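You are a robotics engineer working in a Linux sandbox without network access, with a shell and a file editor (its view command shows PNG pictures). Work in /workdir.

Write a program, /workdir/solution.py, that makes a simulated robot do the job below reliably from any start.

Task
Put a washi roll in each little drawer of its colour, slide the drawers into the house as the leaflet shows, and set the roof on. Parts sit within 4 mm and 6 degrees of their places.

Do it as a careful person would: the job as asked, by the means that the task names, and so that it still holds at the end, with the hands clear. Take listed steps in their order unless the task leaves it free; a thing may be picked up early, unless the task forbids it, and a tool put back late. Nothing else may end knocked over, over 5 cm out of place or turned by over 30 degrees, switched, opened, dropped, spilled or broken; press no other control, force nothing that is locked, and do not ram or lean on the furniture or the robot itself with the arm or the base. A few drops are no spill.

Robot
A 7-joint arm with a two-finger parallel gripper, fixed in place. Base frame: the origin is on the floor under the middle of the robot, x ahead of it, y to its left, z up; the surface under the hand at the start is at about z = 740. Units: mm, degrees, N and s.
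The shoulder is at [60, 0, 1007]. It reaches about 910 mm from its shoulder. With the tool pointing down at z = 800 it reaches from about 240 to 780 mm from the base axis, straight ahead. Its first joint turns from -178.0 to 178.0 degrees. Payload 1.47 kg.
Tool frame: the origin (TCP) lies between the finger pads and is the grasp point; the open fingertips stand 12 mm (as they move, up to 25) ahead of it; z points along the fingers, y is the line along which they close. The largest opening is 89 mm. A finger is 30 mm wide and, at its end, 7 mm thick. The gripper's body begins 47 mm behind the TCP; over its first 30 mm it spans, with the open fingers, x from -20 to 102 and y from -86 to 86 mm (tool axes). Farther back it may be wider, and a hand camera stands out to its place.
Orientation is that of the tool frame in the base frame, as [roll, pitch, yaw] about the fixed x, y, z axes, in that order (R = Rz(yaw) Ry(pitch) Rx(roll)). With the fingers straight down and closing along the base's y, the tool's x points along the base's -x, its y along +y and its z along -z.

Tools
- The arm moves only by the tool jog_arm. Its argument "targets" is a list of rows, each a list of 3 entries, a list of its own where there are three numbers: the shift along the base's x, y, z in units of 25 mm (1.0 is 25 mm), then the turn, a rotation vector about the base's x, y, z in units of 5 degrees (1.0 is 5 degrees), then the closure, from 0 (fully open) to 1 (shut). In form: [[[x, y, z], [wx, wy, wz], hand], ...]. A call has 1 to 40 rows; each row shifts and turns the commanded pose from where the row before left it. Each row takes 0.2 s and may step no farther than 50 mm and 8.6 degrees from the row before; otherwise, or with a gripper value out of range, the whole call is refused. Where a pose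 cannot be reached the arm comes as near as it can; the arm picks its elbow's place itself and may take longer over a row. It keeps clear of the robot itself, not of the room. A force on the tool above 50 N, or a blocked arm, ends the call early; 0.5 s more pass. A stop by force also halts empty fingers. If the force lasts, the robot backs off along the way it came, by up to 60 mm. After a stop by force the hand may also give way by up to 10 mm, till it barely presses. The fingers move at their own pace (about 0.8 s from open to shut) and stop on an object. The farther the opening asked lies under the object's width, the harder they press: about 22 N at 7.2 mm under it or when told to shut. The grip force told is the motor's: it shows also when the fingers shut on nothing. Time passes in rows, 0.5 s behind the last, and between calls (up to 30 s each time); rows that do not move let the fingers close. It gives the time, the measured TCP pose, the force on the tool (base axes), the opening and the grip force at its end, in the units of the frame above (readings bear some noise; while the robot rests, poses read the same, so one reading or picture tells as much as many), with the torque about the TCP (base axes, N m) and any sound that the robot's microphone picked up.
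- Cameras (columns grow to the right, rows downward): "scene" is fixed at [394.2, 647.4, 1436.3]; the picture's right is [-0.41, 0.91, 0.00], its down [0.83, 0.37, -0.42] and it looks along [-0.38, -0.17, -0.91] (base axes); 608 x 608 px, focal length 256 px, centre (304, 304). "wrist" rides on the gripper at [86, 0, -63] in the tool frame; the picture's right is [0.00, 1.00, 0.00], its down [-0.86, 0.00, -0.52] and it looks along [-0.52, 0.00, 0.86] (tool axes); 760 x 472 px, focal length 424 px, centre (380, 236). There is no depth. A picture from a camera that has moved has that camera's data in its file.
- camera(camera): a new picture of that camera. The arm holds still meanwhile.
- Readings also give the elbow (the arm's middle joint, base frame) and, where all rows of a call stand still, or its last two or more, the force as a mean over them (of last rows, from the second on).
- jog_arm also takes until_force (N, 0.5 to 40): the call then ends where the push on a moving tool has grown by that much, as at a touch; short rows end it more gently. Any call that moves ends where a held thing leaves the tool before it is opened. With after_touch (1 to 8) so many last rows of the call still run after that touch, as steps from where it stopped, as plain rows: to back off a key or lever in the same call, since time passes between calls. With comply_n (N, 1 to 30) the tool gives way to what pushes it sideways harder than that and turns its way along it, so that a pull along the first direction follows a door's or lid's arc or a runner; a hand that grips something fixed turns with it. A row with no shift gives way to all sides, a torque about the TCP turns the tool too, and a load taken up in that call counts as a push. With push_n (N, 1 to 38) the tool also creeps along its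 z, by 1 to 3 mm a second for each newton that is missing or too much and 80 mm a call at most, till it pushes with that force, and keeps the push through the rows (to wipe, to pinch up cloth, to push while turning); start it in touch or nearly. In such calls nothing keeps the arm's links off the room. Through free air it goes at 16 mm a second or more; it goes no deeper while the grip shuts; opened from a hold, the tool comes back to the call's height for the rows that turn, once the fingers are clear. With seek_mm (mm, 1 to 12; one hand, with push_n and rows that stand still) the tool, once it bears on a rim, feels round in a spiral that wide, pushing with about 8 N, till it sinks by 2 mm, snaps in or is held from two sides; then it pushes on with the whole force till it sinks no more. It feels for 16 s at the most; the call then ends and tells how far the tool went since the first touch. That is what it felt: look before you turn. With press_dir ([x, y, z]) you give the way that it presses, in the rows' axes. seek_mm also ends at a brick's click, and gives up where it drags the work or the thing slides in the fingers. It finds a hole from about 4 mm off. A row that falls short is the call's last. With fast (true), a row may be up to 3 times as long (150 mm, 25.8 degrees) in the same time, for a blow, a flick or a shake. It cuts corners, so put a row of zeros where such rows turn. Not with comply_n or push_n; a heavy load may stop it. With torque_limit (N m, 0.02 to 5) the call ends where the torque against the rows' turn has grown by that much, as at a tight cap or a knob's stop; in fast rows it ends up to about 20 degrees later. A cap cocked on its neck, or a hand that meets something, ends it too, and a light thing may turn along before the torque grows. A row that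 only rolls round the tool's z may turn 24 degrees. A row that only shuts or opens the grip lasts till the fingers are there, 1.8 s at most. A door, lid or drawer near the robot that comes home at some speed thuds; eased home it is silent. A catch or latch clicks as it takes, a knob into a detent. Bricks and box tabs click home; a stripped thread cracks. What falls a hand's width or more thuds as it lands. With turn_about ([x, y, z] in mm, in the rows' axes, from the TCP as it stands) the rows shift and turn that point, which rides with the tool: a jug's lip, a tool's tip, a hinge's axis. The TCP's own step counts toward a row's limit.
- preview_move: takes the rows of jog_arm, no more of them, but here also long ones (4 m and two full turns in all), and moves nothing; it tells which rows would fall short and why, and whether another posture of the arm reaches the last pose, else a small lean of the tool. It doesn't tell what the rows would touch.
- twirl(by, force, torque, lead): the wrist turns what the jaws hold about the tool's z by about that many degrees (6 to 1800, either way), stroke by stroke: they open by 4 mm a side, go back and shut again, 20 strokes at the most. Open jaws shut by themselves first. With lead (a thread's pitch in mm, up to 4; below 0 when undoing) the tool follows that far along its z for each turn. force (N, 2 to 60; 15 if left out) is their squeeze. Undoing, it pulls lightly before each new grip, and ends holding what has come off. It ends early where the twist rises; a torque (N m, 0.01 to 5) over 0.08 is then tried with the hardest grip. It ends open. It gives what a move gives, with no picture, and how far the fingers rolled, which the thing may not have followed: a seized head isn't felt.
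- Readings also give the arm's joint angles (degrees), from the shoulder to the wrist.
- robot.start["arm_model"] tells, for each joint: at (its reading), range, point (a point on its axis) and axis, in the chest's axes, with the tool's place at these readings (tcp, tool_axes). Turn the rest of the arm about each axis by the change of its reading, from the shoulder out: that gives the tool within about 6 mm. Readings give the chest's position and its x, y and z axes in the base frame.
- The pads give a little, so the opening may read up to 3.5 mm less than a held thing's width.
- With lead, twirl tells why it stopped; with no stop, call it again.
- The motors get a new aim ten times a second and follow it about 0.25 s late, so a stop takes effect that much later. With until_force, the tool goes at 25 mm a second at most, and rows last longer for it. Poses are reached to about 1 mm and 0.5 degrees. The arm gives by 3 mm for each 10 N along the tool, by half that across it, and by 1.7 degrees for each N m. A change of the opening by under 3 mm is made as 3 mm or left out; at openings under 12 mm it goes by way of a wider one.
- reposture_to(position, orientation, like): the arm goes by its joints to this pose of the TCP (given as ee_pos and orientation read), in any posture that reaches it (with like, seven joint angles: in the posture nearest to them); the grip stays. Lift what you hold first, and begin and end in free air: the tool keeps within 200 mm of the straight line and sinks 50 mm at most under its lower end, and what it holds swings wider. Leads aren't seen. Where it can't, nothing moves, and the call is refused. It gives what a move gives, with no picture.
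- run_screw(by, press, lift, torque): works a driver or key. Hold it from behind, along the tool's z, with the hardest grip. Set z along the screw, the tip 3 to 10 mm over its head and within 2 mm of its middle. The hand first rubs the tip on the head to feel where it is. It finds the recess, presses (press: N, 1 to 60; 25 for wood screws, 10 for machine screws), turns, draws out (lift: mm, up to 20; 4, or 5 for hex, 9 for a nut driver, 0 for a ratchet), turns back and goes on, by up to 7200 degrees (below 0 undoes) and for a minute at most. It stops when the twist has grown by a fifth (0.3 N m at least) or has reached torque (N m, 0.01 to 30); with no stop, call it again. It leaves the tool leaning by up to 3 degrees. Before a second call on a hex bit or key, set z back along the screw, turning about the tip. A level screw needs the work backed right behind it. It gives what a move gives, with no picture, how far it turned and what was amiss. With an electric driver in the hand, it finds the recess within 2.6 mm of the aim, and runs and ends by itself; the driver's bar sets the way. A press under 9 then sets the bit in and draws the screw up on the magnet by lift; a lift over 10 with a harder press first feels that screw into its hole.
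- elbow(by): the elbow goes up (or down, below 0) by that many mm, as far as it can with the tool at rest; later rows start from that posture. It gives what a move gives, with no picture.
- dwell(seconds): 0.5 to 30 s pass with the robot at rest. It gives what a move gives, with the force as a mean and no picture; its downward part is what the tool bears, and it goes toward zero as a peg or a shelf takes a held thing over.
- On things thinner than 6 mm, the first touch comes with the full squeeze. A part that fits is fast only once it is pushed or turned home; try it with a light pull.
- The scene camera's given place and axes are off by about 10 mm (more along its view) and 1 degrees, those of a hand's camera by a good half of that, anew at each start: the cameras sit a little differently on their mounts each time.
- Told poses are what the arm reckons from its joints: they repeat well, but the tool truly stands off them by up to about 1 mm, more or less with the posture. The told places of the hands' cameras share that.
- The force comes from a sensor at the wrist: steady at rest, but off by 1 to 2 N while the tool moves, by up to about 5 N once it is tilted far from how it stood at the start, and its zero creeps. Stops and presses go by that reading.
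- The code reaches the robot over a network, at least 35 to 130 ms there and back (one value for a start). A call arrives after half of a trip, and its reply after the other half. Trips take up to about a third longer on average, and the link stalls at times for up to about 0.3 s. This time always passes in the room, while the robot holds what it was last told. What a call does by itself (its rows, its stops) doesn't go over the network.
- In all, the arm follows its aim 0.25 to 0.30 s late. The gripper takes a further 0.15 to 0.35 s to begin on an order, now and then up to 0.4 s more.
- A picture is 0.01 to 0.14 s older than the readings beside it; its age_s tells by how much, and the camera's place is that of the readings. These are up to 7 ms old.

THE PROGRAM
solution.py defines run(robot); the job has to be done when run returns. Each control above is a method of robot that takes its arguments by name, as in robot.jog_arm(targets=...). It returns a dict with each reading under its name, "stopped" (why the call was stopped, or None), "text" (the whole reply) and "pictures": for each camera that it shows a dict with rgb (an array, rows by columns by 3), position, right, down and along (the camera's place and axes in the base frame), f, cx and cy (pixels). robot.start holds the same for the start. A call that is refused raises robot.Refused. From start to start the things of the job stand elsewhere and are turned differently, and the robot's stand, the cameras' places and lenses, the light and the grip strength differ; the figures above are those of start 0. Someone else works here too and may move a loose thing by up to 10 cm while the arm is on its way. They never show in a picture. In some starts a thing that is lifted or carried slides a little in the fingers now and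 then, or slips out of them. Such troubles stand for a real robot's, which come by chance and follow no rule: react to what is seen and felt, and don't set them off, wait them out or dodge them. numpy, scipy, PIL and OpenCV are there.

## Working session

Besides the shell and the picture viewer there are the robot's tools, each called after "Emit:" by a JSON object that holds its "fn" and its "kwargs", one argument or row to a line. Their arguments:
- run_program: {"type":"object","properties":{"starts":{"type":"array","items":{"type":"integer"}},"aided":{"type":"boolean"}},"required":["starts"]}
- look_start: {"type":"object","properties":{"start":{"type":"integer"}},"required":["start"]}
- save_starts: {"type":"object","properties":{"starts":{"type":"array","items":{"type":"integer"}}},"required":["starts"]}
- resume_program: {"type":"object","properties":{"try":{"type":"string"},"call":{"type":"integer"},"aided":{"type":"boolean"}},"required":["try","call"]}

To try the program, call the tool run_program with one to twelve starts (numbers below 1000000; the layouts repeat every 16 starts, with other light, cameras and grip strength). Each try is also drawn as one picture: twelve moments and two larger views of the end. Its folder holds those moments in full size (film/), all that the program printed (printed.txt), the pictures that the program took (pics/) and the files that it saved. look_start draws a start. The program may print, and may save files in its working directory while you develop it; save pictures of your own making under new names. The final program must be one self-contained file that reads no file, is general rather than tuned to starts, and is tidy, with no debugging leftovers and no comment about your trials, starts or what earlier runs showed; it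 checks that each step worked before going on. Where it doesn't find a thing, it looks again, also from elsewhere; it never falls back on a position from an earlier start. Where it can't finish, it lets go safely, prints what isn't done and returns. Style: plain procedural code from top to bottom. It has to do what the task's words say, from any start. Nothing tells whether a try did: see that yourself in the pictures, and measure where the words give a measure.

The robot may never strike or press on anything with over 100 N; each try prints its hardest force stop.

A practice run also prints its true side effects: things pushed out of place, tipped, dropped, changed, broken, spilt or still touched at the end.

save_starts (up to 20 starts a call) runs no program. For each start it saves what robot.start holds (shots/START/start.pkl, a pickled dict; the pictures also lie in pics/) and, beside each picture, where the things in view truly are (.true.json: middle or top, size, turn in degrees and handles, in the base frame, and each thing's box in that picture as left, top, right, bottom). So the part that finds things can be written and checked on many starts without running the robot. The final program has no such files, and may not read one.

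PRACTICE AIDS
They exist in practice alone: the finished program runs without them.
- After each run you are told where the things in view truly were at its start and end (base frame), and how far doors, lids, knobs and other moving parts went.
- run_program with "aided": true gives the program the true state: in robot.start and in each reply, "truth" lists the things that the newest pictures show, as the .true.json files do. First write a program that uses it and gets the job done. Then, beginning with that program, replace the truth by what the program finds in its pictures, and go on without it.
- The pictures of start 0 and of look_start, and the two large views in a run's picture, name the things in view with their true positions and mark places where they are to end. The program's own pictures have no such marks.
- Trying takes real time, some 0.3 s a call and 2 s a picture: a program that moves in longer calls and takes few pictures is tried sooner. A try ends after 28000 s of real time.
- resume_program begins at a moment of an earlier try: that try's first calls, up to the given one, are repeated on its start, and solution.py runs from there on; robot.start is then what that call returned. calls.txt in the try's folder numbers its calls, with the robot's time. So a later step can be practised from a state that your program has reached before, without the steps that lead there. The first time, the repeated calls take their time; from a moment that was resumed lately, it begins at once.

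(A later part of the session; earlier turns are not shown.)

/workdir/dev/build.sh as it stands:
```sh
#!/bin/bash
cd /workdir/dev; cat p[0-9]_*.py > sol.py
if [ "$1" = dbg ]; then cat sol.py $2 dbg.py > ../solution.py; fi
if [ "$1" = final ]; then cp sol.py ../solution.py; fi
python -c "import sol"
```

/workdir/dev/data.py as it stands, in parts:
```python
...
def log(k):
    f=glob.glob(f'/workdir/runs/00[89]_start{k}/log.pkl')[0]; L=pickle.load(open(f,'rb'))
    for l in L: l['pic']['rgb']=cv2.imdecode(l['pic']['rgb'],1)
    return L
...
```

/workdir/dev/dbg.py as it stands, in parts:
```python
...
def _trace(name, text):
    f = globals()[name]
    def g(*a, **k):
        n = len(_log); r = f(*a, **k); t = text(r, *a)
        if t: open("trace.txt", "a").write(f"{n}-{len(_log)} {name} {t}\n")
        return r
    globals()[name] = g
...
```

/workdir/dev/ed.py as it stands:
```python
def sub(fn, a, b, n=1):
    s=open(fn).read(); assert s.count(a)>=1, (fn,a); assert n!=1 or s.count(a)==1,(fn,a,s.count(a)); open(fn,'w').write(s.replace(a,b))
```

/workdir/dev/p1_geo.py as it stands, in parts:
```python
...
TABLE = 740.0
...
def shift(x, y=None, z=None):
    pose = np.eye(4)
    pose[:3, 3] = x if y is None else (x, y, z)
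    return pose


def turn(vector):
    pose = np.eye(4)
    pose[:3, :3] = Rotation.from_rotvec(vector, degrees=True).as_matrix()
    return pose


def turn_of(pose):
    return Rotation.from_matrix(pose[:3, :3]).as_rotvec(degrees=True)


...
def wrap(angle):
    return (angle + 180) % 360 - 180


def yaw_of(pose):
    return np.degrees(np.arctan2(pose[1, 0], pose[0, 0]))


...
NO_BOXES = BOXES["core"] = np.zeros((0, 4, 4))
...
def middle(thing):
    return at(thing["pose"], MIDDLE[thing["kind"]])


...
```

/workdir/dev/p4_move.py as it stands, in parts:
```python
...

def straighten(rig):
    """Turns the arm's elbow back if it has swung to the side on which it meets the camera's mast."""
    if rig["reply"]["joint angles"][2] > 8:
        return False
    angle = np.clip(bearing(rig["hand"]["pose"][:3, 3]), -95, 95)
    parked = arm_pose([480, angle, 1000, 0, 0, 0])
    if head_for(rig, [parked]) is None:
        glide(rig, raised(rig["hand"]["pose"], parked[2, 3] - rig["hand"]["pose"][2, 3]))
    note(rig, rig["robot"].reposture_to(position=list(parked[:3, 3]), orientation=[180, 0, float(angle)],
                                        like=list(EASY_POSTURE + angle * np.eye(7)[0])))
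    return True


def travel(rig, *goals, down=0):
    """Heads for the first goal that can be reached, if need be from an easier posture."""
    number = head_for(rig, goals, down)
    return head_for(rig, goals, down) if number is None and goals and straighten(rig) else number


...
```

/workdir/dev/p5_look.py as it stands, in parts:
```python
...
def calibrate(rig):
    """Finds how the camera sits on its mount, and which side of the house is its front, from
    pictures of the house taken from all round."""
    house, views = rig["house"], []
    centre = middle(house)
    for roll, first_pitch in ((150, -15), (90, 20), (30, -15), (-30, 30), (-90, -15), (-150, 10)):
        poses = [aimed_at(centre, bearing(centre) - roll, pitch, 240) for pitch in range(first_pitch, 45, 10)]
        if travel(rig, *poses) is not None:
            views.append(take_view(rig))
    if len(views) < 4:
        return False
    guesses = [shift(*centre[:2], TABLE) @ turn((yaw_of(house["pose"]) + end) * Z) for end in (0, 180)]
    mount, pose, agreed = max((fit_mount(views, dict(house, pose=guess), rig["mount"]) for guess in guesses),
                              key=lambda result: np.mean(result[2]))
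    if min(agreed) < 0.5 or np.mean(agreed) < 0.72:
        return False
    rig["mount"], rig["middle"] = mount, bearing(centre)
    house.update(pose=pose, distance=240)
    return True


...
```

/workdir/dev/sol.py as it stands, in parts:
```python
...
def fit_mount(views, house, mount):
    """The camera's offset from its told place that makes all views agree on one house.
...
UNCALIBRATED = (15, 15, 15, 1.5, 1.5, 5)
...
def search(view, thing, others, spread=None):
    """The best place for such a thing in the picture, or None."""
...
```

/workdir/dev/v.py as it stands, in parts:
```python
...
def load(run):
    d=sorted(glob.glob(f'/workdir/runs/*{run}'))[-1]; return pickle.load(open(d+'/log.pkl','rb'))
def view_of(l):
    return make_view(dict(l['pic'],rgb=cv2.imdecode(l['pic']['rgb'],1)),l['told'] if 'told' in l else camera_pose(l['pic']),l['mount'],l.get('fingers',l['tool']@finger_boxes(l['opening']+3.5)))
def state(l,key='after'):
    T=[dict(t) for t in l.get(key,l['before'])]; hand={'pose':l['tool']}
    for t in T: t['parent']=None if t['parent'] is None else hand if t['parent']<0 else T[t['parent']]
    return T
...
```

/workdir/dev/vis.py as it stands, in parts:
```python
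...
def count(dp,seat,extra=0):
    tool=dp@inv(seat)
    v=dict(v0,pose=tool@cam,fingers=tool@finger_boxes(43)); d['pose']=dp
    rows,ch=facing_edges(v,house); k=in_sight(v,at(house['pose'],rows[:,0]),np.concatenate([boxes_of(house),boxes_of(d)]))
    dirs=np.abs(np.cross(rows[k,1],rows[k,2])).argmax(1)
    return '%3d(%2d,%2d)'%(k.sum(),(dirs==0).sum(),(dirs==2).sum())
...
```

```bash
cd /workdir/dev; cat p7_job.py
```

```text
# ---------------------------------------------------------------- rolls into drawers

def drop_poses(rig, drawer, seat):
    """Tool poses that hold a roll over the drawer's middle, with the fingers just above its rim."""
    height = 24 - at(inv(seat), oblong(15, 24, tips_ahead(30)))[:, 2].min()
    poses = [raised(drawer["pose"] @ shift(0, 0, 2) @ turn(yaw * Z) @ inv(seat), height - 2) for yaw in range(0, 360, 20)]
    return easiest(rig, poses, 38, drawer, *borne_by(rig["things"], rig["hand"]))


def nearest_turn(rig, tools):
    return min(tools, key=lambda tool: norm(turn_of(inv(rig["hand"]["pose"]) @ tool)))


def fill(rig, drawer, roll):
    """Puts the roll into the drawer."""
    pick(rig, roll, ROLL_GRASPS, lambda seat: drop_poses(rig, drawer, seat))
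    for _ in range(4):
        find(rig, drawer)
        planned = drawer["pose"]
        require(travel(rig, *[raised(tool, 40) for tool in drop_poses(rig, drawer, roll["seat"])], down=40) is not None,
                f"the {name_of(drawer)} can't be reached with its roll")
        check_hold(rig, roll)
        if drawer["seen"] and not has_moved(drawer, planned, 8) and (tools := drop_poses(rig, drawer, roll["seat"])):
            break
    else:
        require(False, f"the {name_of(drawer)} doesn't show where it should")
    require(glide(rig, nearest_turn(rig, tools), step=10, until_force=6), "the roll met something above its drawer")
    let_go(rig, roll)
    attach(roll, drawer, drawer["pose"] @ shift(0, 0, 2))
    glide(rig, raised(rig["hand"]["pose"], 50))
    look(rig)
    if not roll["seen"] and roll["parent"] is drawer:
        lose(roll, rig["things"])
    require(roll["seen"], f"the {name_of(roll)} doesn't show in its drawer")


def empty_drawers(rig):
    return [thing for thing in rig["things"] if thing["kind"] == "drawer"
            and not any(roll["colour"] == thing["colour"] for roll in borne_by(rig["things"], thing))]


def fill_next(rig):
    """Fills the drawer that has the shortest way from a roll of its colour."""
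    pairs = [(drawer, roll) for drawer in empty_drawers(rig) for roll in loose(rig, "roll")
             if roll["colour"] == drawer["colour"] and not borne_by(rig["things"], drawer)]
    require(pairs, "a roll lies in a drawer of another colour")
    pairs.sort(key=lambda pair: norm(middle(pair[0]) - middle(pair[1])) + 100 * pair[1]["picks"])
    for drawer, roll in pairs:
        if rank_grasps(rig, roll, ROLL_GRASPS, lambda seat: drop_poses(rig, drawer, seat)):
            fill(rig, drawer, roll)
            return
    drawer, roll = pairs[0]
    make_room(rig, [drawer if rank_grasps(rig, roll, ROLL_GRASPS, lambda seat: True) else roll])


# ---------------------------------------------------------------- drawers into the house

AT_THE_DOOR = (-8, 2, 8)
DEPTH = 20.0
FLUSH = 2.2


def sill_of(rig, cell):
    """The frame at the middle of a cell's sill, with y into the house."""
    return rig["house"]["pose"] @ shift((cell[1] - 1) * CELL_PITCH[0], HOUSE_FACE, CELL_FLOOR + cell[0] * CELL_PITCH[1])


def entering(depth, clear=0.0, tilt=0.0):
    """A drawer's pose in a sill's frame: it is this deep inside and this far clear of the sill and
    of one wall, and it is tilted so that the lower corner by that wall leads."""
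    slant = turn(0.6 * tilt * Z) @ turn(tilt * X)
    return shift(21 - 0.7 * clear, min(depth, 0), clear) @ slant @ shift(-21, max(depth, 0) - 25, 0)


def can_enter(rig, drawer, cell, seat):
    """Whether there is reach and room to bring the drawer into the cell when it is held so."""
    left_out = with_contents(rig, drawer)
    others = boxes_but(rig["things"], *left_out, *with_contents(rig, rig["house"]))
    poses = [sill_of(rig, cell) @ entering(*stage) for stage in (AT_THE_DOOR, (2, 0, 8), (-20,), (DEPTH,))]
    return all(awkwardness(rig, pose @ inv(seat), 47, *left_out) < np.inf and gap(boxes_of(drawer, pose), others) > 4
               for pose in poses)


def measure_house(rig, view):
    """Fits the house to a picture that shows a part of it; false if it doesn't fit."""
    house = rig["house"]
    if house["pose"] is None:
        return False
    fitted = max((fit(view, house, boxes_but(rig["things"], house), SPREAD["house"], (*wide, 7, 5, 3, 2, 1.5))
                  for wide in ((), (16, 12, 9))), key=lambda t: t["support"])
    if fitted["support"] > 0.55:
        house["pose"] = fitted["pose"]
        follow(rig["things"])
    return fitted["support"] > 0.55


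def house_stands(rig, within):
    """Takes a picture; false if it doesn't show the house within so many mm of where it was."""
    house, planned, load = rig["house"], rig["house"]["pose"], load_of(rig)
    rig["view"] = check_hold(rig, load) if load else look(rig)
    if measure_house(rig, rig["view"]):
        return not has_moved(house, planned, within)
    if house["pose"] is not None:
        lose(house, rig["things"])
    return False


def approach(rig, drawer, cell):
    """Brings the held drawer before its cell. It hides the house there, so that is measured from above first."""
    house = rig["house"]
    find(rig, house)
    side = cell[1] - 1 or np.sign(at(inv(house["pose"]), middle(drawer))[0])
    lookouts = [house["pose"] @ shift(x, HOUSE_FACE - 45, z) @ inv(drawer["seat"])
                for x, z in ((70 * side, 85), (-70 * side, 85), (0, 115))]
    require(can_enter(rig, drawer, cell, drawer["seat"]) and travel(rig, *lookouts) is not None,
            "the house can't be reached with the drawer")
    if not house_stands(rig, 8) or not can_enter(rig, drawer, cell, drawer["seat"]):
        return False
    door = sill_of(rig, cell) @ entering(*AT_THE_DOOR) @ inv(drawer["seat"])
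    glide(rig, raised(door, (rig["hand"]["pose"] - door)[2, 3]))
    require(glide(rig, door, step=10, until_force=6), "the drawer met something in front of the house")
    check_hold(rig, drawer)
    return house["pose"] is not None


def enter(rig, drawer, cell):
    """Sets the drawer's leading corner on the sill and slides it in, bearing lightly on the cell's
    floor: against the ceiling it would lift the house. False if it is drawn back instead."""
    sill, zero = sill_of(rig, cell), np.array(rig["reply"]["mean force"])

    def move(*stages, step=3):
        glide(rig, *[sill @ entering(*stage) @ inv(drawer["seat"]) for stage in stages], step=step)
        return rig["reply"]["mean force"] - zero

    def depth_seen():
        return at(inv(sill_of(rig, cell)), middle(drawer))[1] + 25 if measure_house(rig, take_view(rig)) else 0

    if norm(move((-3, 2, 8), (2, 2, 8))) < 0.7:
        for _ in range(4):
            sill = raised(sill, -0.6)
            if move((2, 0, 8))[2] > 0.45:
                sill = raised(sill, at(inv(sill) @ drawer["pose"], [21, 23, 0])[2] - 0.4)
                borne = move((7, 0, 5), (13, 0, 0))[2]
                if depth_seen() > 8:
                    sill = raised(sill, -0.7 if borne < -0.3 else 0.5 if borne > 3.5 else 0)
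                    move((13.5,), (DEPTH,))
                    return True
                break
    return move((-14, 0.5, 2), step=5)[2] < -0.8


def slide_in(rig, drawer, cell):
    """Brings the drawer part way into the cell and lets it go there."""
    house = rig["house"]
    pick(rig, drawer, FRONT_GRASPS, lambda seat: can_enter(rig, drawer, cell, seat))
    require(any(approach(rig, drawer, cell) and enter(rig, drawer, cell) for _ in range(6)),
            f"the {name_of(drawer)} doesn't go into its cell")
    rig["begun"] = drawer, cell
    let_go(rig, drawer)
    attach(drawer, house, drawer["pose"])
    glide(rig, shift(-32 * house["pose"][:3, 1]) @ rig["hand"]["pose"], step=10)


def stands_out(rig, cell):
    """How far the cell's drawer stands out in the last picture, going by the lower edge of its
    front, or None if it doesn't show."""
    view, depths = rig["view"], np.arange(-3, 40, 0.5)
    strips = [[[[x, -out, side * z] for x in (-18, -15, -12, -9, 9, 12, 15, 18) for z in (0.7, 1.5, 2.5)]
               for out in depths] for side in (1, -1)]
    mask = coloured(view, rig["pattern"][cell]).astype(np.float32)
    above, below = sample(mask, pixels(view, at(sill_of(rig, cell), strips))).mean(2)
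    return depths[np.argmax(above - below)] if max(above - below) > 0.55 else None


def face_cell(rig, cell, distance=210):
    """Takes a picture of the cell from in front and above, and measures the house in it."""
    house = rig["house"]
    for _ in range(3):
        find(rig, house)
        front = at(sill_of(rig, cell), [0, -5, 5])
        poses = [aimed_at(front, yaw_of(house["pose"]) - 90 + aside, pitch, distance)
                 for aside in (0, 20, -20) for pitch in (-12, -6, 0, 6, 12)]
        require(travel(rig, *poses) is not None, "the house's front can't be looked at")
        if house_stands(rig, 25):
            return
    require(False, "the house doesn't show where it should")


def push_home(rig, drawer, cell):
    """Pushes the drawer by its knob, with shut fingers, till a picture shows it flush."""
    house = rig["house"]
    for _ in range(4):
        face_cell(rig, cell)
        out = stands_out(rig, cell)
        if out is None:
            rig["begun"] = None
            if drawer["parent"] is house:
                lose(drawer, rig["things"])
        require(out is not None, f"the {name_of(drawer)} isn't in its cell")
        attach(drawer, house, sill_of(rig, cell) @ shift(0, 25 - out, 0))
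        if out < FLUSH:
            rig["begun"], rig["cells"][cell] = None, drawer
            return
        start, end = (sill_of(rig, cell) @ shift(0, -11 - y, 6) @ pointing_down(-90) @ shift(15, 0, -tips_ahead(0))
                      for y in (out + 6, 0.5))
        set_fingers(rig, 0)
        require(travel(rig, raised(start, 25)) is not None, "there is no room to push the drawer")
        if glide(rig, start, step=10, until_force=6):
            glide(rig, end, step=4, until_force=8)
        attach(drawer, house, sill_of(rig, cell) @ shift(0, 25, 0))
        glide(rig, shift(-12 * house["pose"][:3, 1]) @ rig["hand"]["pose"])
    require(False, f"the {name_of(drawer)} doesn't go home")


def stow_next(rig):
    """Slides a drawer into the lowest row that has an open cell, the nearest drawer first."""
    open_cells = [cell for cell in sorted(rig["pattern"]) if cell not in rig["cells"]]
    pairs = [(drawer, cell) for cell in open_cells if cell[0] == open_cells[0][0]
             for drawer in loose(rig, "drawer") if drawer["colour"] == rig["pattern"][cell]]
    pairs.sort(key=lambda pair: norm(middle(pair[0]) - forecourt(rig)[0, :3, 3]) + 100 * pair[0]["picks"])
    for drawer, cell in pairs:
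        if rank_grasps(rig, drawer, FRONT_GRASPS, lambda seat: can_enter(rig, drawer, cell, seat)):
            slide_in(rig, drawer, cell)
            return
    blockers = [thing for thing in loose(rig, "drawer") + [rig["roof"]] if gap(boxes_of(thing), forecourt(rig)) < 0]
    make_room(rig, [drawer for drawer, _ in pairs], blockers)


def check_cells(rig):
    """Looks whether all drawers are still flush; one that isn't counts as only begun."""
    face_cell(rig, (1, 1), 250)
    for cell in rig["cells"]:
        out = stands_out(rig, cell)
        if out is None or out > FLUSH + 1:
            rig["begun"] = rig["cells"].pop(cell), cell
            require(False, f"the {name_of(rig['begun'][0])} doesn't show flush in its cell")


# ---------------------------------------------------------------- the roof

def roof_poses(rig, seat):
    poses = [rig["house"]["pose"] @ shift(0, 0, HOUSE_TOP) @ turn(yaw * Z) @ inv(seat) for yaw in (0, 180)]
    return easiest(rig, poses, 66, *with_contents(rig, rig["roof"]))


def set_roof(rig):
    """Sets the roof on. It hides what is under it, so the house is measured from beside it."""
    roof, house = rig["roof"], rig["house"]
    if not rank_grasps(rig, roof, ROOF_GRASPS, lambda seat: roof_poses(rig, seat)):
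        make_room(rig, [roof])
        return
    pick(rig, roof, ROOF_GRASPS, lambda seat: roof_poses(rig, seat))
    for _ in range(4):
        find(rig, house)
        beside = [shift(side * house["pose"][:3, 1] + 30 * Z) @ tool
                  for side in (-115, 115, -85, 85) for tool in roof_poses(rig, roof["seat"])]
        require(travel(rig, *beside) is not None, "the house can't be reached with the roof")
        if house_stands(rig, 10) and roof_poses(rig, roof["seat"]):
            break
    else:
        require(False, "the house doesn't show beside the roof")
    goal = nearest_turn(rig, roof_poses(rig, roof["seat"]))
    glide(rig, raised(goal, 25), step=15)
    planned = roof["seat"]
    check_hold(rig, roof)
    goal = goal @ planned @ inv(roof["seat"])
    glide(rig, raised(goal, 12), step=5)
    touched = not glide(rig, raised(goal, -7), step=2, until_force=4)
    require(touched and (rig["hand"]["pose"] - goal)[2, 3] < 2.5, "the roof doesn't come to sit on the house")
    let_go(rig, roof)
    glide(rig, raised(rig["hand"]["pose"], 70))
    face_cell(rig, (2, 1), 270)
    require(roof["seen"], "the roof doesn't show on the house")
    seat = inv(house["pose"]) @ roof["pose"]
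    require(norm(seat[:3, 3] - (HOUSE_TOP - 1.5) * Z) < 4 and lean_of(seat) < 3 and abs(wrap(2 * yaw_of(seat))) < 8,
            "the roof doesn't sit true")
    attach(roof, house, roof["pose"])


# ---------------------------------------------------------------- the job

def recover(rig):
    """Takes the hand up out of the way, and sets down what it holds."""
    if load_of(rig) is None and gripping(rig):
        set_fingers(rig, rig["reply"]["opening"] + 9)
    if rig["hand"]["pose"][2, 3] < CRUISE:
        glide(rig, raised(rig["hand"]["pose"], 15 if load_of(rig) else 50), step=12)
    if load_of(rig):
        put_down(rig, load_of(rig))


def take_next_step(rig):
    """Does the one thing that is due as matters stand."""
    lost = [thing for thing in rig["things"] if thing["pose"] is None and thing["parent"] is None]
    if "table" not in rig:
        learn_the_table(rig)
    elif rig["begun"]:
        push_home(rig, *rig["begun"])
    elif lost:
        find(rig, lost[0])
    elif empty_drawers(rig):
        look_at(rig, middle(rig["house"]), 330)
        if all(thing["pose"] is not None for thing in rig["things"]):
            fill_next(rig)
    elif len(rig["cells"]) < 9:
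        stow_next(rig)
    else:
        check_cells(rig)
        if rig["roof"]["pose"] is not None:
            set_roof(rig)


def run(robot):
    things = list_things()
    rig = {"robot": robot, "things": things, "leaflet": things[0], "house": things[1], "roof": things[2], "hand": {},
           "aim": np.eye(4), "closure": 0.0, "mount": np.eye(4), "pattern": None, "cells": {}, "begun": None}
    note(rig, robot.start)
    troubles = []
    while len(troubles) < 30 and all(troubles.count(trouble) < 6 for trouble in troubles):
        try:
            recover(rig)
            while rig["roof"]["parent"] is not rig["house"]:
                straighten(rig)
                take_next_step(rig)
            print("Done: the drawers are filled and in the house, and the roof is on.")
            return
        except (RuntimeError, robot.Refused) as trouble:
            print(f"Trouble: {trouble}.")
            troubles.append(str(trouble))
    with contextlib.suppress(RuntimeError, robot.Refused):
        recover(rig)
    print(f"Not done: {len(empty_drawers(rig))} drawers lack their rolls, {9 - len(rig['cells'])} aren't in the house,"
          " and the roof isn't on.")
```

```bash
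cd /workdir/dev; cat dbg.py; cat v.py; ls ../runs 2>/dev/null | tail; ls runs | tail
```

```text
# ======== DEBUG
import pickle, sys, time
_n = [0]; _log = []
_take_view, _update, _note = take_view, update_things, note
_rig = {}
def take_view(rig):
    v = _take_view(rig)
    r = _rig["r"]; f = sys._getframe(1); names = []
    while f and f.f_code.co_name != "run" and len(names) < 4: names.append(f"{f.f_code.co_name}:{f.f_lineno}"); f = f.f_back
    p = dict(r["pictures"]["wrist"]); p["rgb"] = cv2.imencode(".png", p["rgb"])[1]
    ix = {id(t): k for k, t in enumerate(rig["things"])}
    snap = lambda: [dict(t, parent=None if t["parent"] is None else ix.get(id(t["parent"]), -1)) for t in rig["things"]]
    _log.append(dict(pic=p, tool=rig["hand"]["pose"], mount=rig["mount"], told=v["told"], fingers=v["fingers"], where=names, truth=r.get("truth"), before=snap(),
                     clock=rig["reply"]["clock"], opening=rig["reply"]["opening"], force=rig["reply"]["force"], joints=rig["reply"]["joint angles"]))
    _rig["snap"] = snap
    return v
def update_things(view, things):
    _update(view, things); _log[-1]["after"] = _rig["snap"]()
_events = []
def note(rig, reply):
    _note(rig, reply)
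    if reply.get("stopped") and not (sys._getframe(2).f_code.co_name == "glide" and sys._getframe(3).f_code.co_name in ("set_roof", "put_down") and "force on" in reply["stopped"]):
        f = sys._getframe(2); names = []
        while f and len(names) < 4: names.append(f"{f.f_code.co_name}:{f.f_lineno}"); f = f.f_back
        print("STOP", len(_log), reply["stopped"][:70], reply["force"], names)
_require = require
def require(condition, trouble):
    if not condition: print(f"[{len(_log)}]", end=" ")
    _require(condition, trouble)
def _trace(name, text):
    f = globals()[name]
    def g(*a, **k):
        n = len(_log); r = f(*a, **k); t = text(r, *a)
        if t: open("trace.txt", "a").write(f"{n}-{len(_log)} {name} {t}\n")
        return r
    globals()[name] = g
_trace("fill", lambda r, rig, d, roll: f"{d['colour']} {roll['seat'][:3, 3].round(1)}")
_trace("slide_in", lambda r, rig, d, cell: f"{d['colour']} {cell}")
_trace("enter", lambda r, rig, *a: f"{r} {rig['house']['pose'][:3, 3].round(1)} {yaw_of(rig['house']['pose']):.1f}")
_glide = glide
def glide(rig, *goals, **kw):
    r = _glide(rig, *goals, **kw); f = sys._getframe(1)
    if f.f_code.co_name == "move":
        g = f.f_locals; o = f.f_back.f_locals; S = sill_of(rig, o["cell"]); P = inv(S) @ g["drawer"]["pose"]; G = entering(*g["stages"][-1]); p = [0, 25 - max(g["stages"][-1][0], 0), 0]
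        open("trace.txt", "a").write(f"   {g['stages'][-1]} dz {(g['sill'] - S)[2, 3]:.2f} err {(at(P, p) - at(G, p)).round(1)} {turn_of(inv(G) @ P).round(1)} f {(S[:3, :3].T @ (rig['reply']['mean force'] - g['zero'])).round(1)}\n")
    return r
_trace("house_stands", lambda r, rig, w: f"{r} {w} " + ("None" if rig['house']['pose'] is None else f"{rig['house']['pose'][:3, 3].round(1)} {yaw_of(rig['house']['pose']):.1f}"))
_trace("stands_out", lambda r, rig, cell: f"{cell} {r}")
_trace("straighten", lambda r, rig: r and str(np.round(rig['reply']['joint angles'])))
_trace("put_down", lambda r, rig, t: name_of(t))
_trace("lose", lambda r, t, things: f"{name_of(t)} {t['last'] is not None and t['last'][:3, 3].round()}")
_trace("set_roof", lambda r, rig: f"{rig['roof']['seat'] is not None and rig['roof']['seat'][:3, 3].round(1)}")
_run = run
class _Robot:
    def __init__(s, r): s.r = r; s.start = r.start
    def __getattr__(s, k): return getattr(s.r, k)
    def camera(s, **kw):
        _rig["r"] = s.r.camera(**kw); return _rig["r"]
    def preview_move(s, **kw):
        r = s.r.preview_move(**kw)
        if "every row" not in r["text"]:
            g = sys._getframe(1).f_locals
            if "goal" not in g: return r
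            open("previews.txt", "a").write(f"{len(_log)} {arm_coordinates(g['rig']['hand']['pose']).round()} {g['rig']['reply']['joint angles']} -> {arm_coordinates(g['goal']).round()} n={len(kw['targets'])} {r['text'][:400]}\n")
        return r
def run(robot):
    t0 = time.time(); np.set_printoptions(suppress=True, linewidth=200)
    try: _run(_Robot(robot))
    finally:
        pickle.dump(_log, open("log.pkl", "wb")); print("pictures", len(_log), "clock", _log[-1]["clock"], "real", round(time.time() - t0))
"""v.py RUN [list | i j k ... | a-b] [sc=] [nc=] [crop=x0,y0,x1,y1]"""
from data import *; import sys
from sol import *
np.set_printoptions(linewidth=200,suppress=True,precision=1)
def load(run):
    d=sorted(glob.glob(f'/workdir/runs/*{run}'))[-1]; return pickle.load(open(d+'/log.pkl','rb'))
def view_of(l):
    return make_view(dict(l['pic'],rgb=cv2.imdecode(l['pic']['rgb'],1)),l['told'] if 'told' in l else camera_pose(l['pic']),l['mount'],l.get('fingers',l['tool']@finger_boxes(l['opening']+3.5)))
def state(l,key='after'):
    T=[dict(t) for t in l.get(key,l['before'])]; hand={'pose':l['tool']}
    for t in T: t['parent']=None if t['parent'] is None else hand if t['parent']<0 else T[t['parent']]
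    return T
def overlay(l,sc=1,marks=True):
    v=view_of(l); im=cv2.resize(cv2.imdecode(l['pic']['rgb'],1),None,fx=sc,fy=sc,interpolation=cv2.INTER_CUBIC if sc>=1 else cv2.INTER_AREA); T=state(l)
    for t in T:
        if t['pose'] is None or not marks: continue
        o=boxes_but(T,t,*borne_by(T,t))
        if t['kind']=='roll' and t['parent'] is not None and t['parent'].get('kind')=='drawer': t=dict(t,kind='core'); o=t['parent']['pose']@WALLS
        P,n,off,f=match_edges(v,t,o,2)
        for uv,oo,ff in zip(pixels(v,P),off,f):
            cv2.circle(im,tuple(np.round(((uv+.5)*sc-.5)*8).astype(int)),7,(0,255,0) if ff and abs(oo)<0.8 else (255,0,255),-1,cv2.LINE_AA,3)
    return im
if __name__=='__main__':
    L=load(sys.argv[1]); opt=dict(a.split('=') for a in sys.argv[2:] if '=' in a); ids=[]
    for a in sys.argv[2:]:
        if '=' in a or a=='list': continue
        ids+=range(int(a.split('-')[0]),min(len(L),int(a.split('-')[1])+1)) if '-' in a else [int(a)]
    if 'list' in sys.argv:
        for i in ids or range(len(L)):
            l=L[i]; print(i,l['clock'],'<'.join(l['where']),arm_coordinates(l['tool']).round().astype(int),'o',l['opening'],'f',l['force'])
    else:
        sc=float(opt.get('sc',0.6)); ims=[]
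        for i in ids:
            im=overlay(L[i],sc,opt.get('marks','1')=='1')
            if 'crop' in opt: x0,y0,x1,y1=(int(int(c)*sc) for c in opt['crop'].split(',')); im=im[y0:y1,x0:x1].copy()
            cv2.putText(im,str(i)+' '+([w for w in L[i]['where'][1:] if w[:2]!='g:']+['-'])[0].split(':')[0],(4,16),0,0.55,(255,0,0),2); ims.append(im)
        save('t.png',ims,min(len(ims),int(opt.get('nc',3))))
016_start42
017_start38
018_start33
019_start49
019_start54
020_start49
020_start54
021_start49
022_start49
022_start54ls: cannot access 'runs': No such file or directory
```

```bash
cd /workdir/dev; python v.py 022_start49 list 0-14; cat ../runs/022_start49/trace.txt | head -20; echo; cat ../runs/022_start54/trace.txt | cut -c1-170 | head -120; cat x_entry.py
```

```text
0 5.7 find_house:902<learn_the_table:960 [ 474   18 1069    0    0   22] o 88.8 f [0.0, 0.2, 0.0]
1 7.6 find_house:902<learn_the_table:960 [ 514   18 1054    0    0   45] o 88.8 f [-0.2, 0.5, -0.1]
2 11.1 find_house:902<learn_the_table:960 [ 513   53 1055    0    0   45] o 88.8 f [0.2, 0.4, 0.1]
3 13.4 find_house:902<learn_the_table:960 [ 473   53 1069    0    0   22] o 88.8 f [0.0, 0.0, 0.1]
4 18.6 calibrate:917<learn_the_table:963 [520  79 913 146   0 -15] o 88.8 f [0.5, -0.2, 0.0]
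5 22.4 calibrate:917<learn_the_table:963 [582  84 931  91   0  20] o 88.8 f [0.1, 0.1, 0.3]
6 25.9 calibrate:917<learn_the_table:963 [627  80 923  28   0  -5] o 88.8 f [0.1, -0.7, 0.1]
7 29.7 calibrate:917<learn_the_table:963 [549  81 927 -32   0  30] o 88.8 f [0.4, -0.3, 0.1]
8 33.6 calibrate:917<learn_the_table:963 [587  90 912 -83   0 -15] o 88.8 f [0.1, 0.0, -0.2]
9 37.0 calibrate:917<learn_the_table:963 [ 572   83  931 -149    0   10] o 88.8 f [0.2, -0.5, 0.2]

16-17 house_stands True 8 [166.9 455.5 740.2] -125.7
   (2, 2, 8) dz 0.00 err [ 0.1  0.6 -0.4] [-0.3 -0.1 -0.2] f [-0.  0. -0.]
   (2, 0, 8) dz -0.60 err [ 0.   0.1 -0.5] [-0.2 -0.1 -0.2] f [ 0.2 -0.7  1.3]
   (13, 0, 0) dz -0.88 err [ 1.2  0.2 -1.1] [-0.2 -0.   0.1] f [-0. -0. -0.]
   (20.0,) dz -0.99 err [ 0.8 -0.5 -1.2] [-0.1 -0.  -0.2] f [0.  0.  0.5]
18-19 enter True [167.5 454.7 740.3] -125.4
20-20 lose teal roll [331. 293. 745.]
19-20 house_stands True 25 [168.7 454.3 740.1] -125.4
20-20 stands_out (0, 1) 32.0
20-21 house_stands True 25 [168.7 454.1 739.9] -125.5
21-21 stands_out (0, 1) 0.0
22-22 straighten [105.   1. -10. 111.   0.  68.   0.]
25-26 house_stands True 8 [169.1 453.7 739.9] -125.4
   (2, 2, 8) dz 0.00 err [-0.1 -0.2 -0. ] [-0.2 -0.1 -0. ] f [0.1 0.2 0. ]
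   (2, 0, 8) dz -0.60 err [-0.3  0.1 -0. ] [-0.1 -0.1  0.1] f [-0.6 -0.1  1.1]
   (13, 0, 0) dz -0.37 err [ 0.3 -0.2 -0.4] [0.1 0.1 0.2] f [ 0.2 -0.1 -0.1]
   (20.0,) dz -0.66 err [ 0.1 -0.8 -0.7] [0.1 0.1 0.5] f [ 0.1 -0.2  0.2]
27-28 enter True [169.1 453.1 740.2] -125.7
28-29 house_stands True 25 [169.7 451.5 740.1] -126.3
29-29 stands_out (1, 0) 33.0
29-30 house_stands True 25 [170.4 451.1 740.1] -127.0
30-30 stands_out (1, 0) 0.5
33-33 lose teal drawer [-25. 495. 782.]
36-37 house_stands True 8 [170.9 450.5 739.8] -127.0
   (2, 2, 8) dz 0.00 err [-0.  -0.3  0.3] [0.  0.1 0.2] f [-0.1 -0.1 -0.1]
   (2, 0, 8) dz -0.60 err [-0.1 -0.2  0.1] [0.1 0.1 0.2] f [-0.5 -0.2  0.9]
   (13, 0, 0) dz -0.30 err [-0.1 -0.8 -0.4] [-0.1  0.1  0.1] f [-0.1  0.1 -0.1]
   (20.0,) dz -0.50 err [-0.2 -1.3 -0.3] [-0.1  0.   0.5] f [-0.1 -0.2  0.2]
38-39 enter True [171.  450.5 740. ] -127.5
39-40 house_stands True 25 [170.3 451.8 739.9] -126.5
40-40 stands_out (2, 0) 29.5
40-41 house_stands True 25 [170.5 452.  740. ] -126.4
41-41 stands_out (2, 0) 1.0


def run(robot):
    things = list_things()
    rig = {"robot": robot, "things": things, "leaflet": things[0], "house": things[1], "roof": things[2], "hand": {}, "aim": np.eye(4),
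           "closure": 0.0, "mount": np.eye(4), "pattern": {1: 1}, "cells": {}, "begun": None}
    note(rig, robot.start)
    rig["leaflet"]["pose"] = shift(0, 2000, 0)
    learn_the_table(rig)
    house = rig["house"]; rig["pattern"] = {}
    for cell in ((0, 1), (0, 0), (1, 0), (1, 1), (2, 0)):
      try:
        straighten(rig)
        ok = [d for d in sorted([d for d in loose(rig, "drawer") if d["pose"] is not None], key=lambda d: norm(middle(d) - middle(house))) if rank_grasps(rig, d, FRONT_GRASPS, lambda seat: can_enter(rig, d, cell, seat))]
        drawer = ok[0]; rig["pattern"][cell] = drawer["colour"]
        pick(rig, drawer, FRONT_GRASPS, lambda seat: can_enter(rig, drawer, cell, seat))
        require(any(approach(rig, drawer, cell) and enter(rig, drawer, cell) for _ in range(4)), "no entry")
        S = sill_of(rig, cell); out = []; z = (inv(S) @ drawer["pose"])[2, 3]; f0 = None
        for d, p in ((20, 0), (9, 0), (20, 1.2), (20, -1.2)):
            pts = []
            def go(dz):
                glide(rig, S @ shift(0, d / 2, dz) @ turn(p * X) @ shift(0, -d / 2, 0) @ entering(d) @ inv(drawer["seat"]), step=2.5)
                P = inv(S) @ drawer["pose"]; pts.append(f"{at(P, [0, 25 - d / 2, 0])[2]:.2f}:{rig['reply']['mean force'][2]:.1f}:{turn_of(P)[0]:.1f}")
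            for dz in (-0.6, 0.4, 1.4, 0.3, -0.7): go(z + dz)
            out.append(f"  d{d} p{p} " + " ".join(pts))
        print(cell, len(_log)); print(*out, sep="\n")
        glide(rig, raised(S, z - 0.3) @ entering(20) @ inv(drawer["seat"]), step=2.5)
        let_go(rig, drawer); attach(drawer, house, drawer["pose"])
        glide(rig, shift(-32 * house["pose"][:3, 1]) @ rig["hand"]["pose"], step=10)
        push_home(rig, drawer, cell)
      except RuntimeError as e:
        print(e); recover(rig)cat: ../runs/022_start49/trace.txt: No such file or directory
```

```bash
cd /workdir/dev; cat > c1.py <<'EOF'
from v import *
L=load(sys.argv[1]); ids=[i for i,l in enumerate(L) if l['where'][0].startswith('calibrate')][:6]
views=[view_of(L[i]) for i in ids]
house=state(L[ids[0]],'before')[1]
centre=middle(house)
print(house['pose'][:3,3],yaw_of(house['pose']))
for end in (0,180):
    g=shift(*centre[:2],TABLE)@turn((yaw_of(house['pose'])+end)*Z)
    m,p,a=fit_mount(views,dict(house,pose=g),np.eye(4))
    print(end,m[:3,3],turn_of(m),p[:3,3],yaw_of(p),np.round(np.array(a)*100))
EOF
python c1.py 022_start49; python c1.py 020_start49; python c1.py 019_start49; python v.py 022_start49 0-9 sc=0.45 nc=4 marks=0
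```

```text
[136.3 579.9 734.9] -45.50158683388642
0 [8.6 4.6 8.6] [-0.4  0.7  0.2] [124.1 582.6 739.4] -45.45682390999656 [44. 54. 43. 58. 37. 41.]
180 [ 7.7  4.3 -1.5] [-0.6  1.1 -0.2] [131.2 572.8 741. ] 134.94627026103396 [42. 58.  8. 72. 39. 54.]
[155.5 571.1 780.5] 134.79928053351216
0 [8.3 5.  8.8] [-0.4  0.8 -0.1] [146.6 559.1 739. ] 134.7927422955441 [78. 75. 25. 99. 77. 75.]
180 [8.3 4.7 8.7] [-0.5  0.8 -0.1] [146.6 559.1 739. ] -45.22470475477043 [86. 75. 85. 99. 89. 95.]Traceback (most recent call last):
  File "/workdir/dev/c1.py", line 2, in <module>
    L=load(sys.argv[1]); ids=[i for i,l in enumerate(L) if l['where'][0].startswith('calibrate')][:6]
                                                           ~~~~~~~~~~^^^
IndexError: list index out of range
```

View /workdir/dev/t.png

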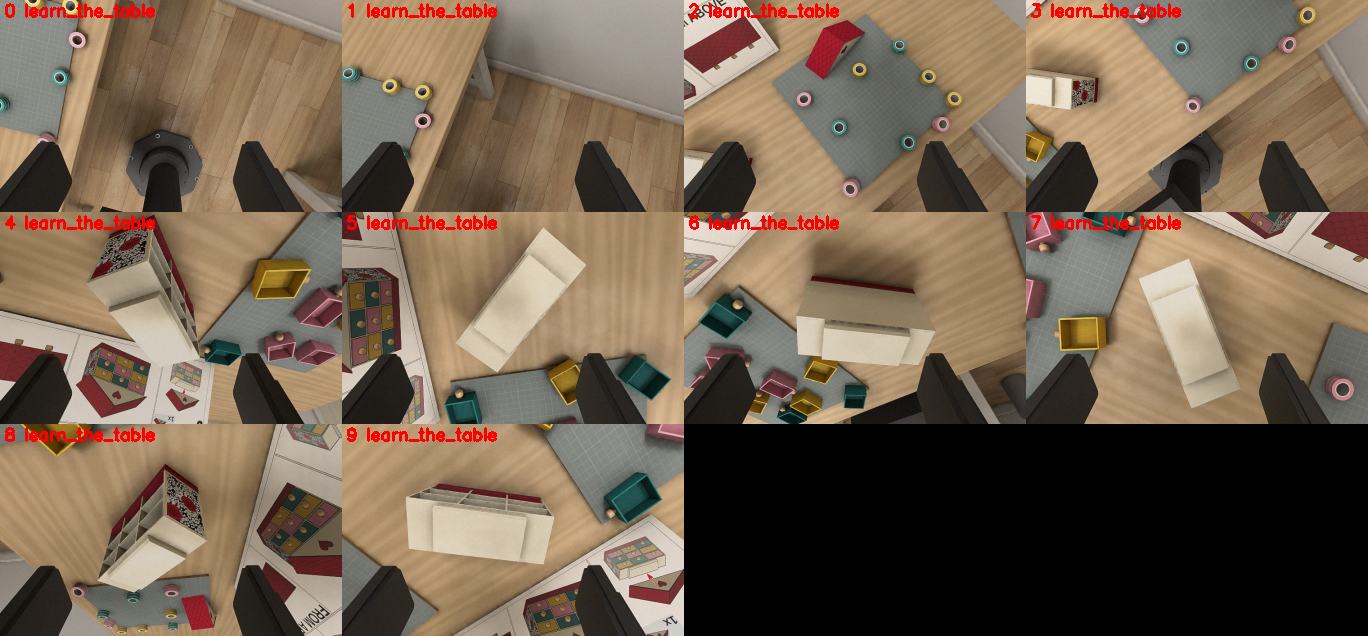

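```bash
cd /workdir/dev; python - <<'EOF'
from ed import sub
sub('p5_look.py','''    if len(views) < 4:
        return False
    guesses = [shift(*centre[:2], TABLE) @ turn((yaw_of(house["pose"]) + end) * Z) for end in (0, 180)]
''','''    found = [one for view in views if (one := search(view, house, NO_BOXES, UNCALIBRATED))]
    if len(views) < 4 or not found:
        return False
    centre, yaw = np.median([middle(one) for one in found], axis=0), yaw_of(max(found, key=lambda t: t["support"])["pose"])
    guesses = [shift(*centre[:2], TABLE) @ turn((yaw + end) * Z) for end in (0, 180)]
''')
EOF
./build.sh; cat > c1.py <<'EOF'
from v import *
import time
for d in sorted(glob.glob('/workdir/runs/0[12]*')):
  try: L=pickle.load(open(d+'/log.pkl','rb')); ids=[i for i,l in enumerate(L) if l['where'][0].startswith('calibrate')][:6]
  except Exception as e: continue
  if len(ids)<4: continue
  views=[view_of(L[i]) for i in ids]
  house=state(L[ids[0]],'before')[1]; t=time.time()
  found = [one for view in views if (one := search(view, house, NO_BOXES, UNCALIBRATED))]
  centre, yaw = np.median([middle(one) for one in found], axis=0), yaw_of(max(found, key=lambda t: t["support"])["pose"])
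  guesses = [shift(*centre[:2], TABLE) @ turn((yaw + end) * Z) for end in (0, 180)]
  R=sorted([fit_mount(views,dict(house,pose=g),np.eye(4)) for g in guesses],key=lambda r:-np.mean(r[2]))
  m,p,a=R[0]
  print(d[-12:],len(found),(centre-p[:3,3])[:2],round(wrap(2*(yaw-yaw_of(p)))/2,1),np.round(np.array(a)*100),round(np.mean(a),2),round(np.mean(R[1][2]),2),round(time.time()-t,1))
EOF
python c1.py; python v.py 022_start54 list 20-34
```

```text
/012_start32 6 [-0.2  0.4] -0.0 [87. 95. 84. 99. 82. 94.] 0.9 0.72 1.0
/013_start32 6 [-0.1  0.4] 0.1 [87. 90. 84. 99. 81. 95.] 0.89 0.71 1.0
/013_start42 5 [2.2 0.4] -0.2 [94. 78. 82. 96. 90. 88.] 0.88 0.71 0.9
/014_start33 6 [0.  0.6] -0.0 [82. 78. 84. 99. 87. 94.] 0.87 0.7 1.2
/014_start38 6 [-0.3  0.3] 0.6 [94. 75. 89. 99. 92. 94.] 0.9 0.71 0.8
/014_start42 5 [2.5 0.3] -0.2 [96. 77. 81. 95. 91. 89.] 0.88 0.71 0.8
/014_start48 6 [-0.1 -0. ] -0.2 [88. 92. 84. 97. 81. 91.] 0.89 0.71 1.0
/016_start33 6 [-0.4  0.5] -0.2 [ 81.  80.  84. 100.  86.  94.] 0.87 0.71 1.3
/016_start42 5 [2.2 0.5] -0.1 [95. 82. 81. 96. 91. 88.] 0.89 0.72 1.0
/018_start33 6 [-0.4  0.5] -0.2 [ 81.  78.  84. 100.  87.  94.] 0.87 0.7 1.4
/019_start49 6 [ 0.4 -2.2] -0.1 [86. 75. 85. 99. 89. 95.] 0.88 0.72 1.4
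/019_start54 6 [0.  0.2] 0.6 [92. 79. 89. 99. 94. 93.] 0.91 0.69 1.1
/022_start49 5 [-3.1  1.4] 0.2 [87. 99. 85. 99. 89. 93.] 0.92 0.73 1.3
/022_start54 6 [-0.1  0. ] 0.2 [95. 74. 90. 99. 93. 94.] 0.91 0.71 1.1
20 150.2 look:867<house_stands:1248<g:1548<face_cell:1332 [500  85 868 -60   0 -12] o 0.0 f [-0.1, -0.3, -0.1]
21 157.8 look:867<pick:1078 [358 111 843 -29   0 -15] o 55.5 f [0.2, -0.4, -0.1]
22 171.4 look:867<pick:1078 [359 111 843 -29   0 -15] o 56.0 f [0.1, -0.3, -0.1]
23 174.6 look:867<pick:1078 [359 111 808 -29   0 -15] o 56.0 f [0.1, -0.3, -0.1]
24 181.4 check_hold:1048<pick:1090 [360 111 816 -29   0 -15] o 41.2 f [0.0, -0.3, -0.2]
25 187.0 check_hold:1048<house_stands:1248<g:1548<approach:1265 [573  83 858 -61   0 -15] o 41.2 f [0.2, -0.2, -0.3]
26 192.7 check_hold:1048<approach:1270<<genexpr>:1498 [545  84 806 -65   0 -23] o 41.2 f [0.0, -0.3, 0.0]
27 200.9 depth_seen:1284<enter:1292<g:1548<<genexpr>:1498 [535  81 811 -63   0 -15] o 41.2 f [-0.2, -0.3, -0.1]
28 241.3 look:867<house_stands:1248<g:1548<face_cell:1332 [539  82 894 -62   0 -12] o 46.8 f [0.1, -0.1, -0.1]
29 254.7 look:867<house_stands:1248<g:1548<face_cell:1332 [538  82 894 -62   0 -12] o 0.0 f [-0.1, -0.2, 0.0]
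30 265.0 look:867<pick:1078 [589 103 844 173   0 -14] o 56.0 f [-0.1, -0.2, -0.1]
31 267.9 look:867<pick:1078 [586 103 808 173   0 -15] o 56.0 f [0.0, -0.2, -0.1]
32 274.5 check_hold:1048<pick:1090 [585 103 816 173   0 -15] o 41.2 f [-0.1, -0.2, -0.2]
33 290.5 look:867<pick:1078 [512 118 845 -86   0   0] o 56.0 f [-0.2, -0.4, 0.0]
34 293.5 look:867<pick:1078 [511 117 810 -86   0   0] o 56.0 f [-0.1, -0.3, 0.0]
```

```bash
cd /workdir/dev; sed -i 's/np.mean(agreed) < 0.72/np.mean(agreed) < 0.76/' p5_look.py; python v.py 022_start54 21 22 23 30 31 32 sc=0.6 nc=3
```

```text
(no output)
```

View /workdir/dev/t.png

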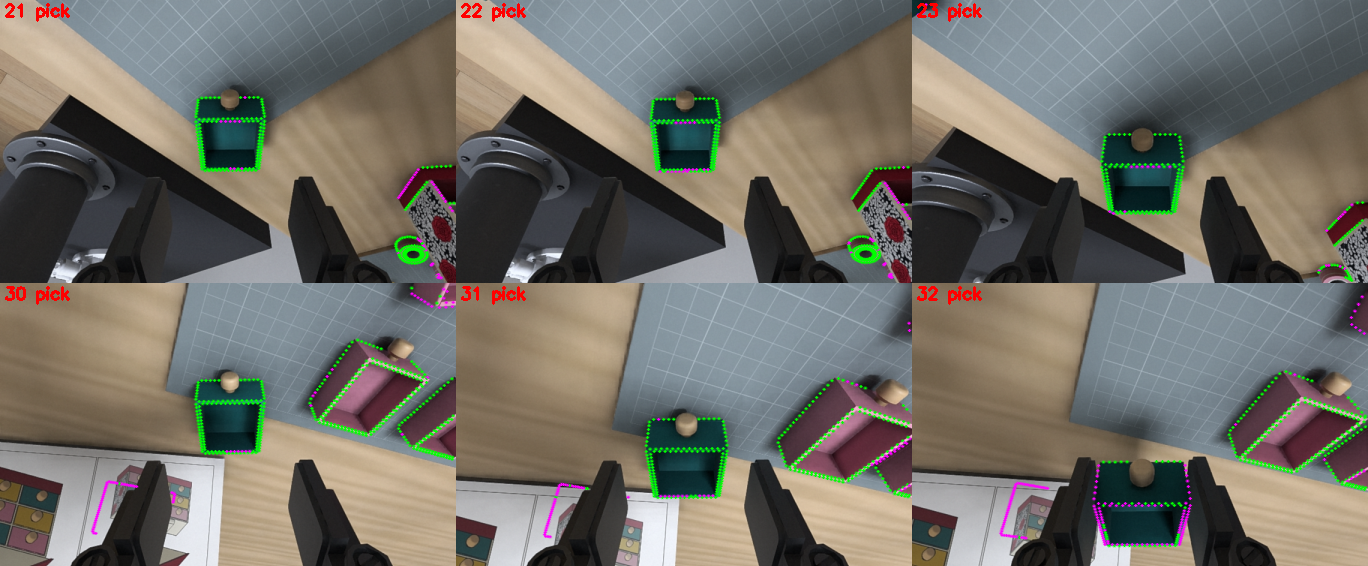

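```bash
cd /workdir/dev; python - <<'EOF'
from ed import sub
sub('p4_move.py','''def straighten(rig):
    """Turns the arm's elbow back if it has swung to the side on which it meets the camera's mast."""
    if rig["reply"]["joint angles"][2] > 8:''','''def straighten(rig, swing):
    """Turns the arm's elbow back if it has swung this far to the side on which it meets the camera's mast."""
    if rig["reply"]["joint angles"][2] > -swing:''')
sub('p4_move.py','and goals and straighten(rig) else','and goals and straighten(rig, -8) else')
sub('p7_job.py','                straighten(rig)\n','                straighten(rig, 12)\n')
sub('dbg.py','_trace("straighten", lambda r, rig:','_trace("straighten", lambda r, rig, s:')
sub('p7_job.py','all(troubles.count(trouble) < 6 for','all(troubles.count(trouble) < 4 for')
EOF
./build.sh dbg
```

```text
(no output)
```

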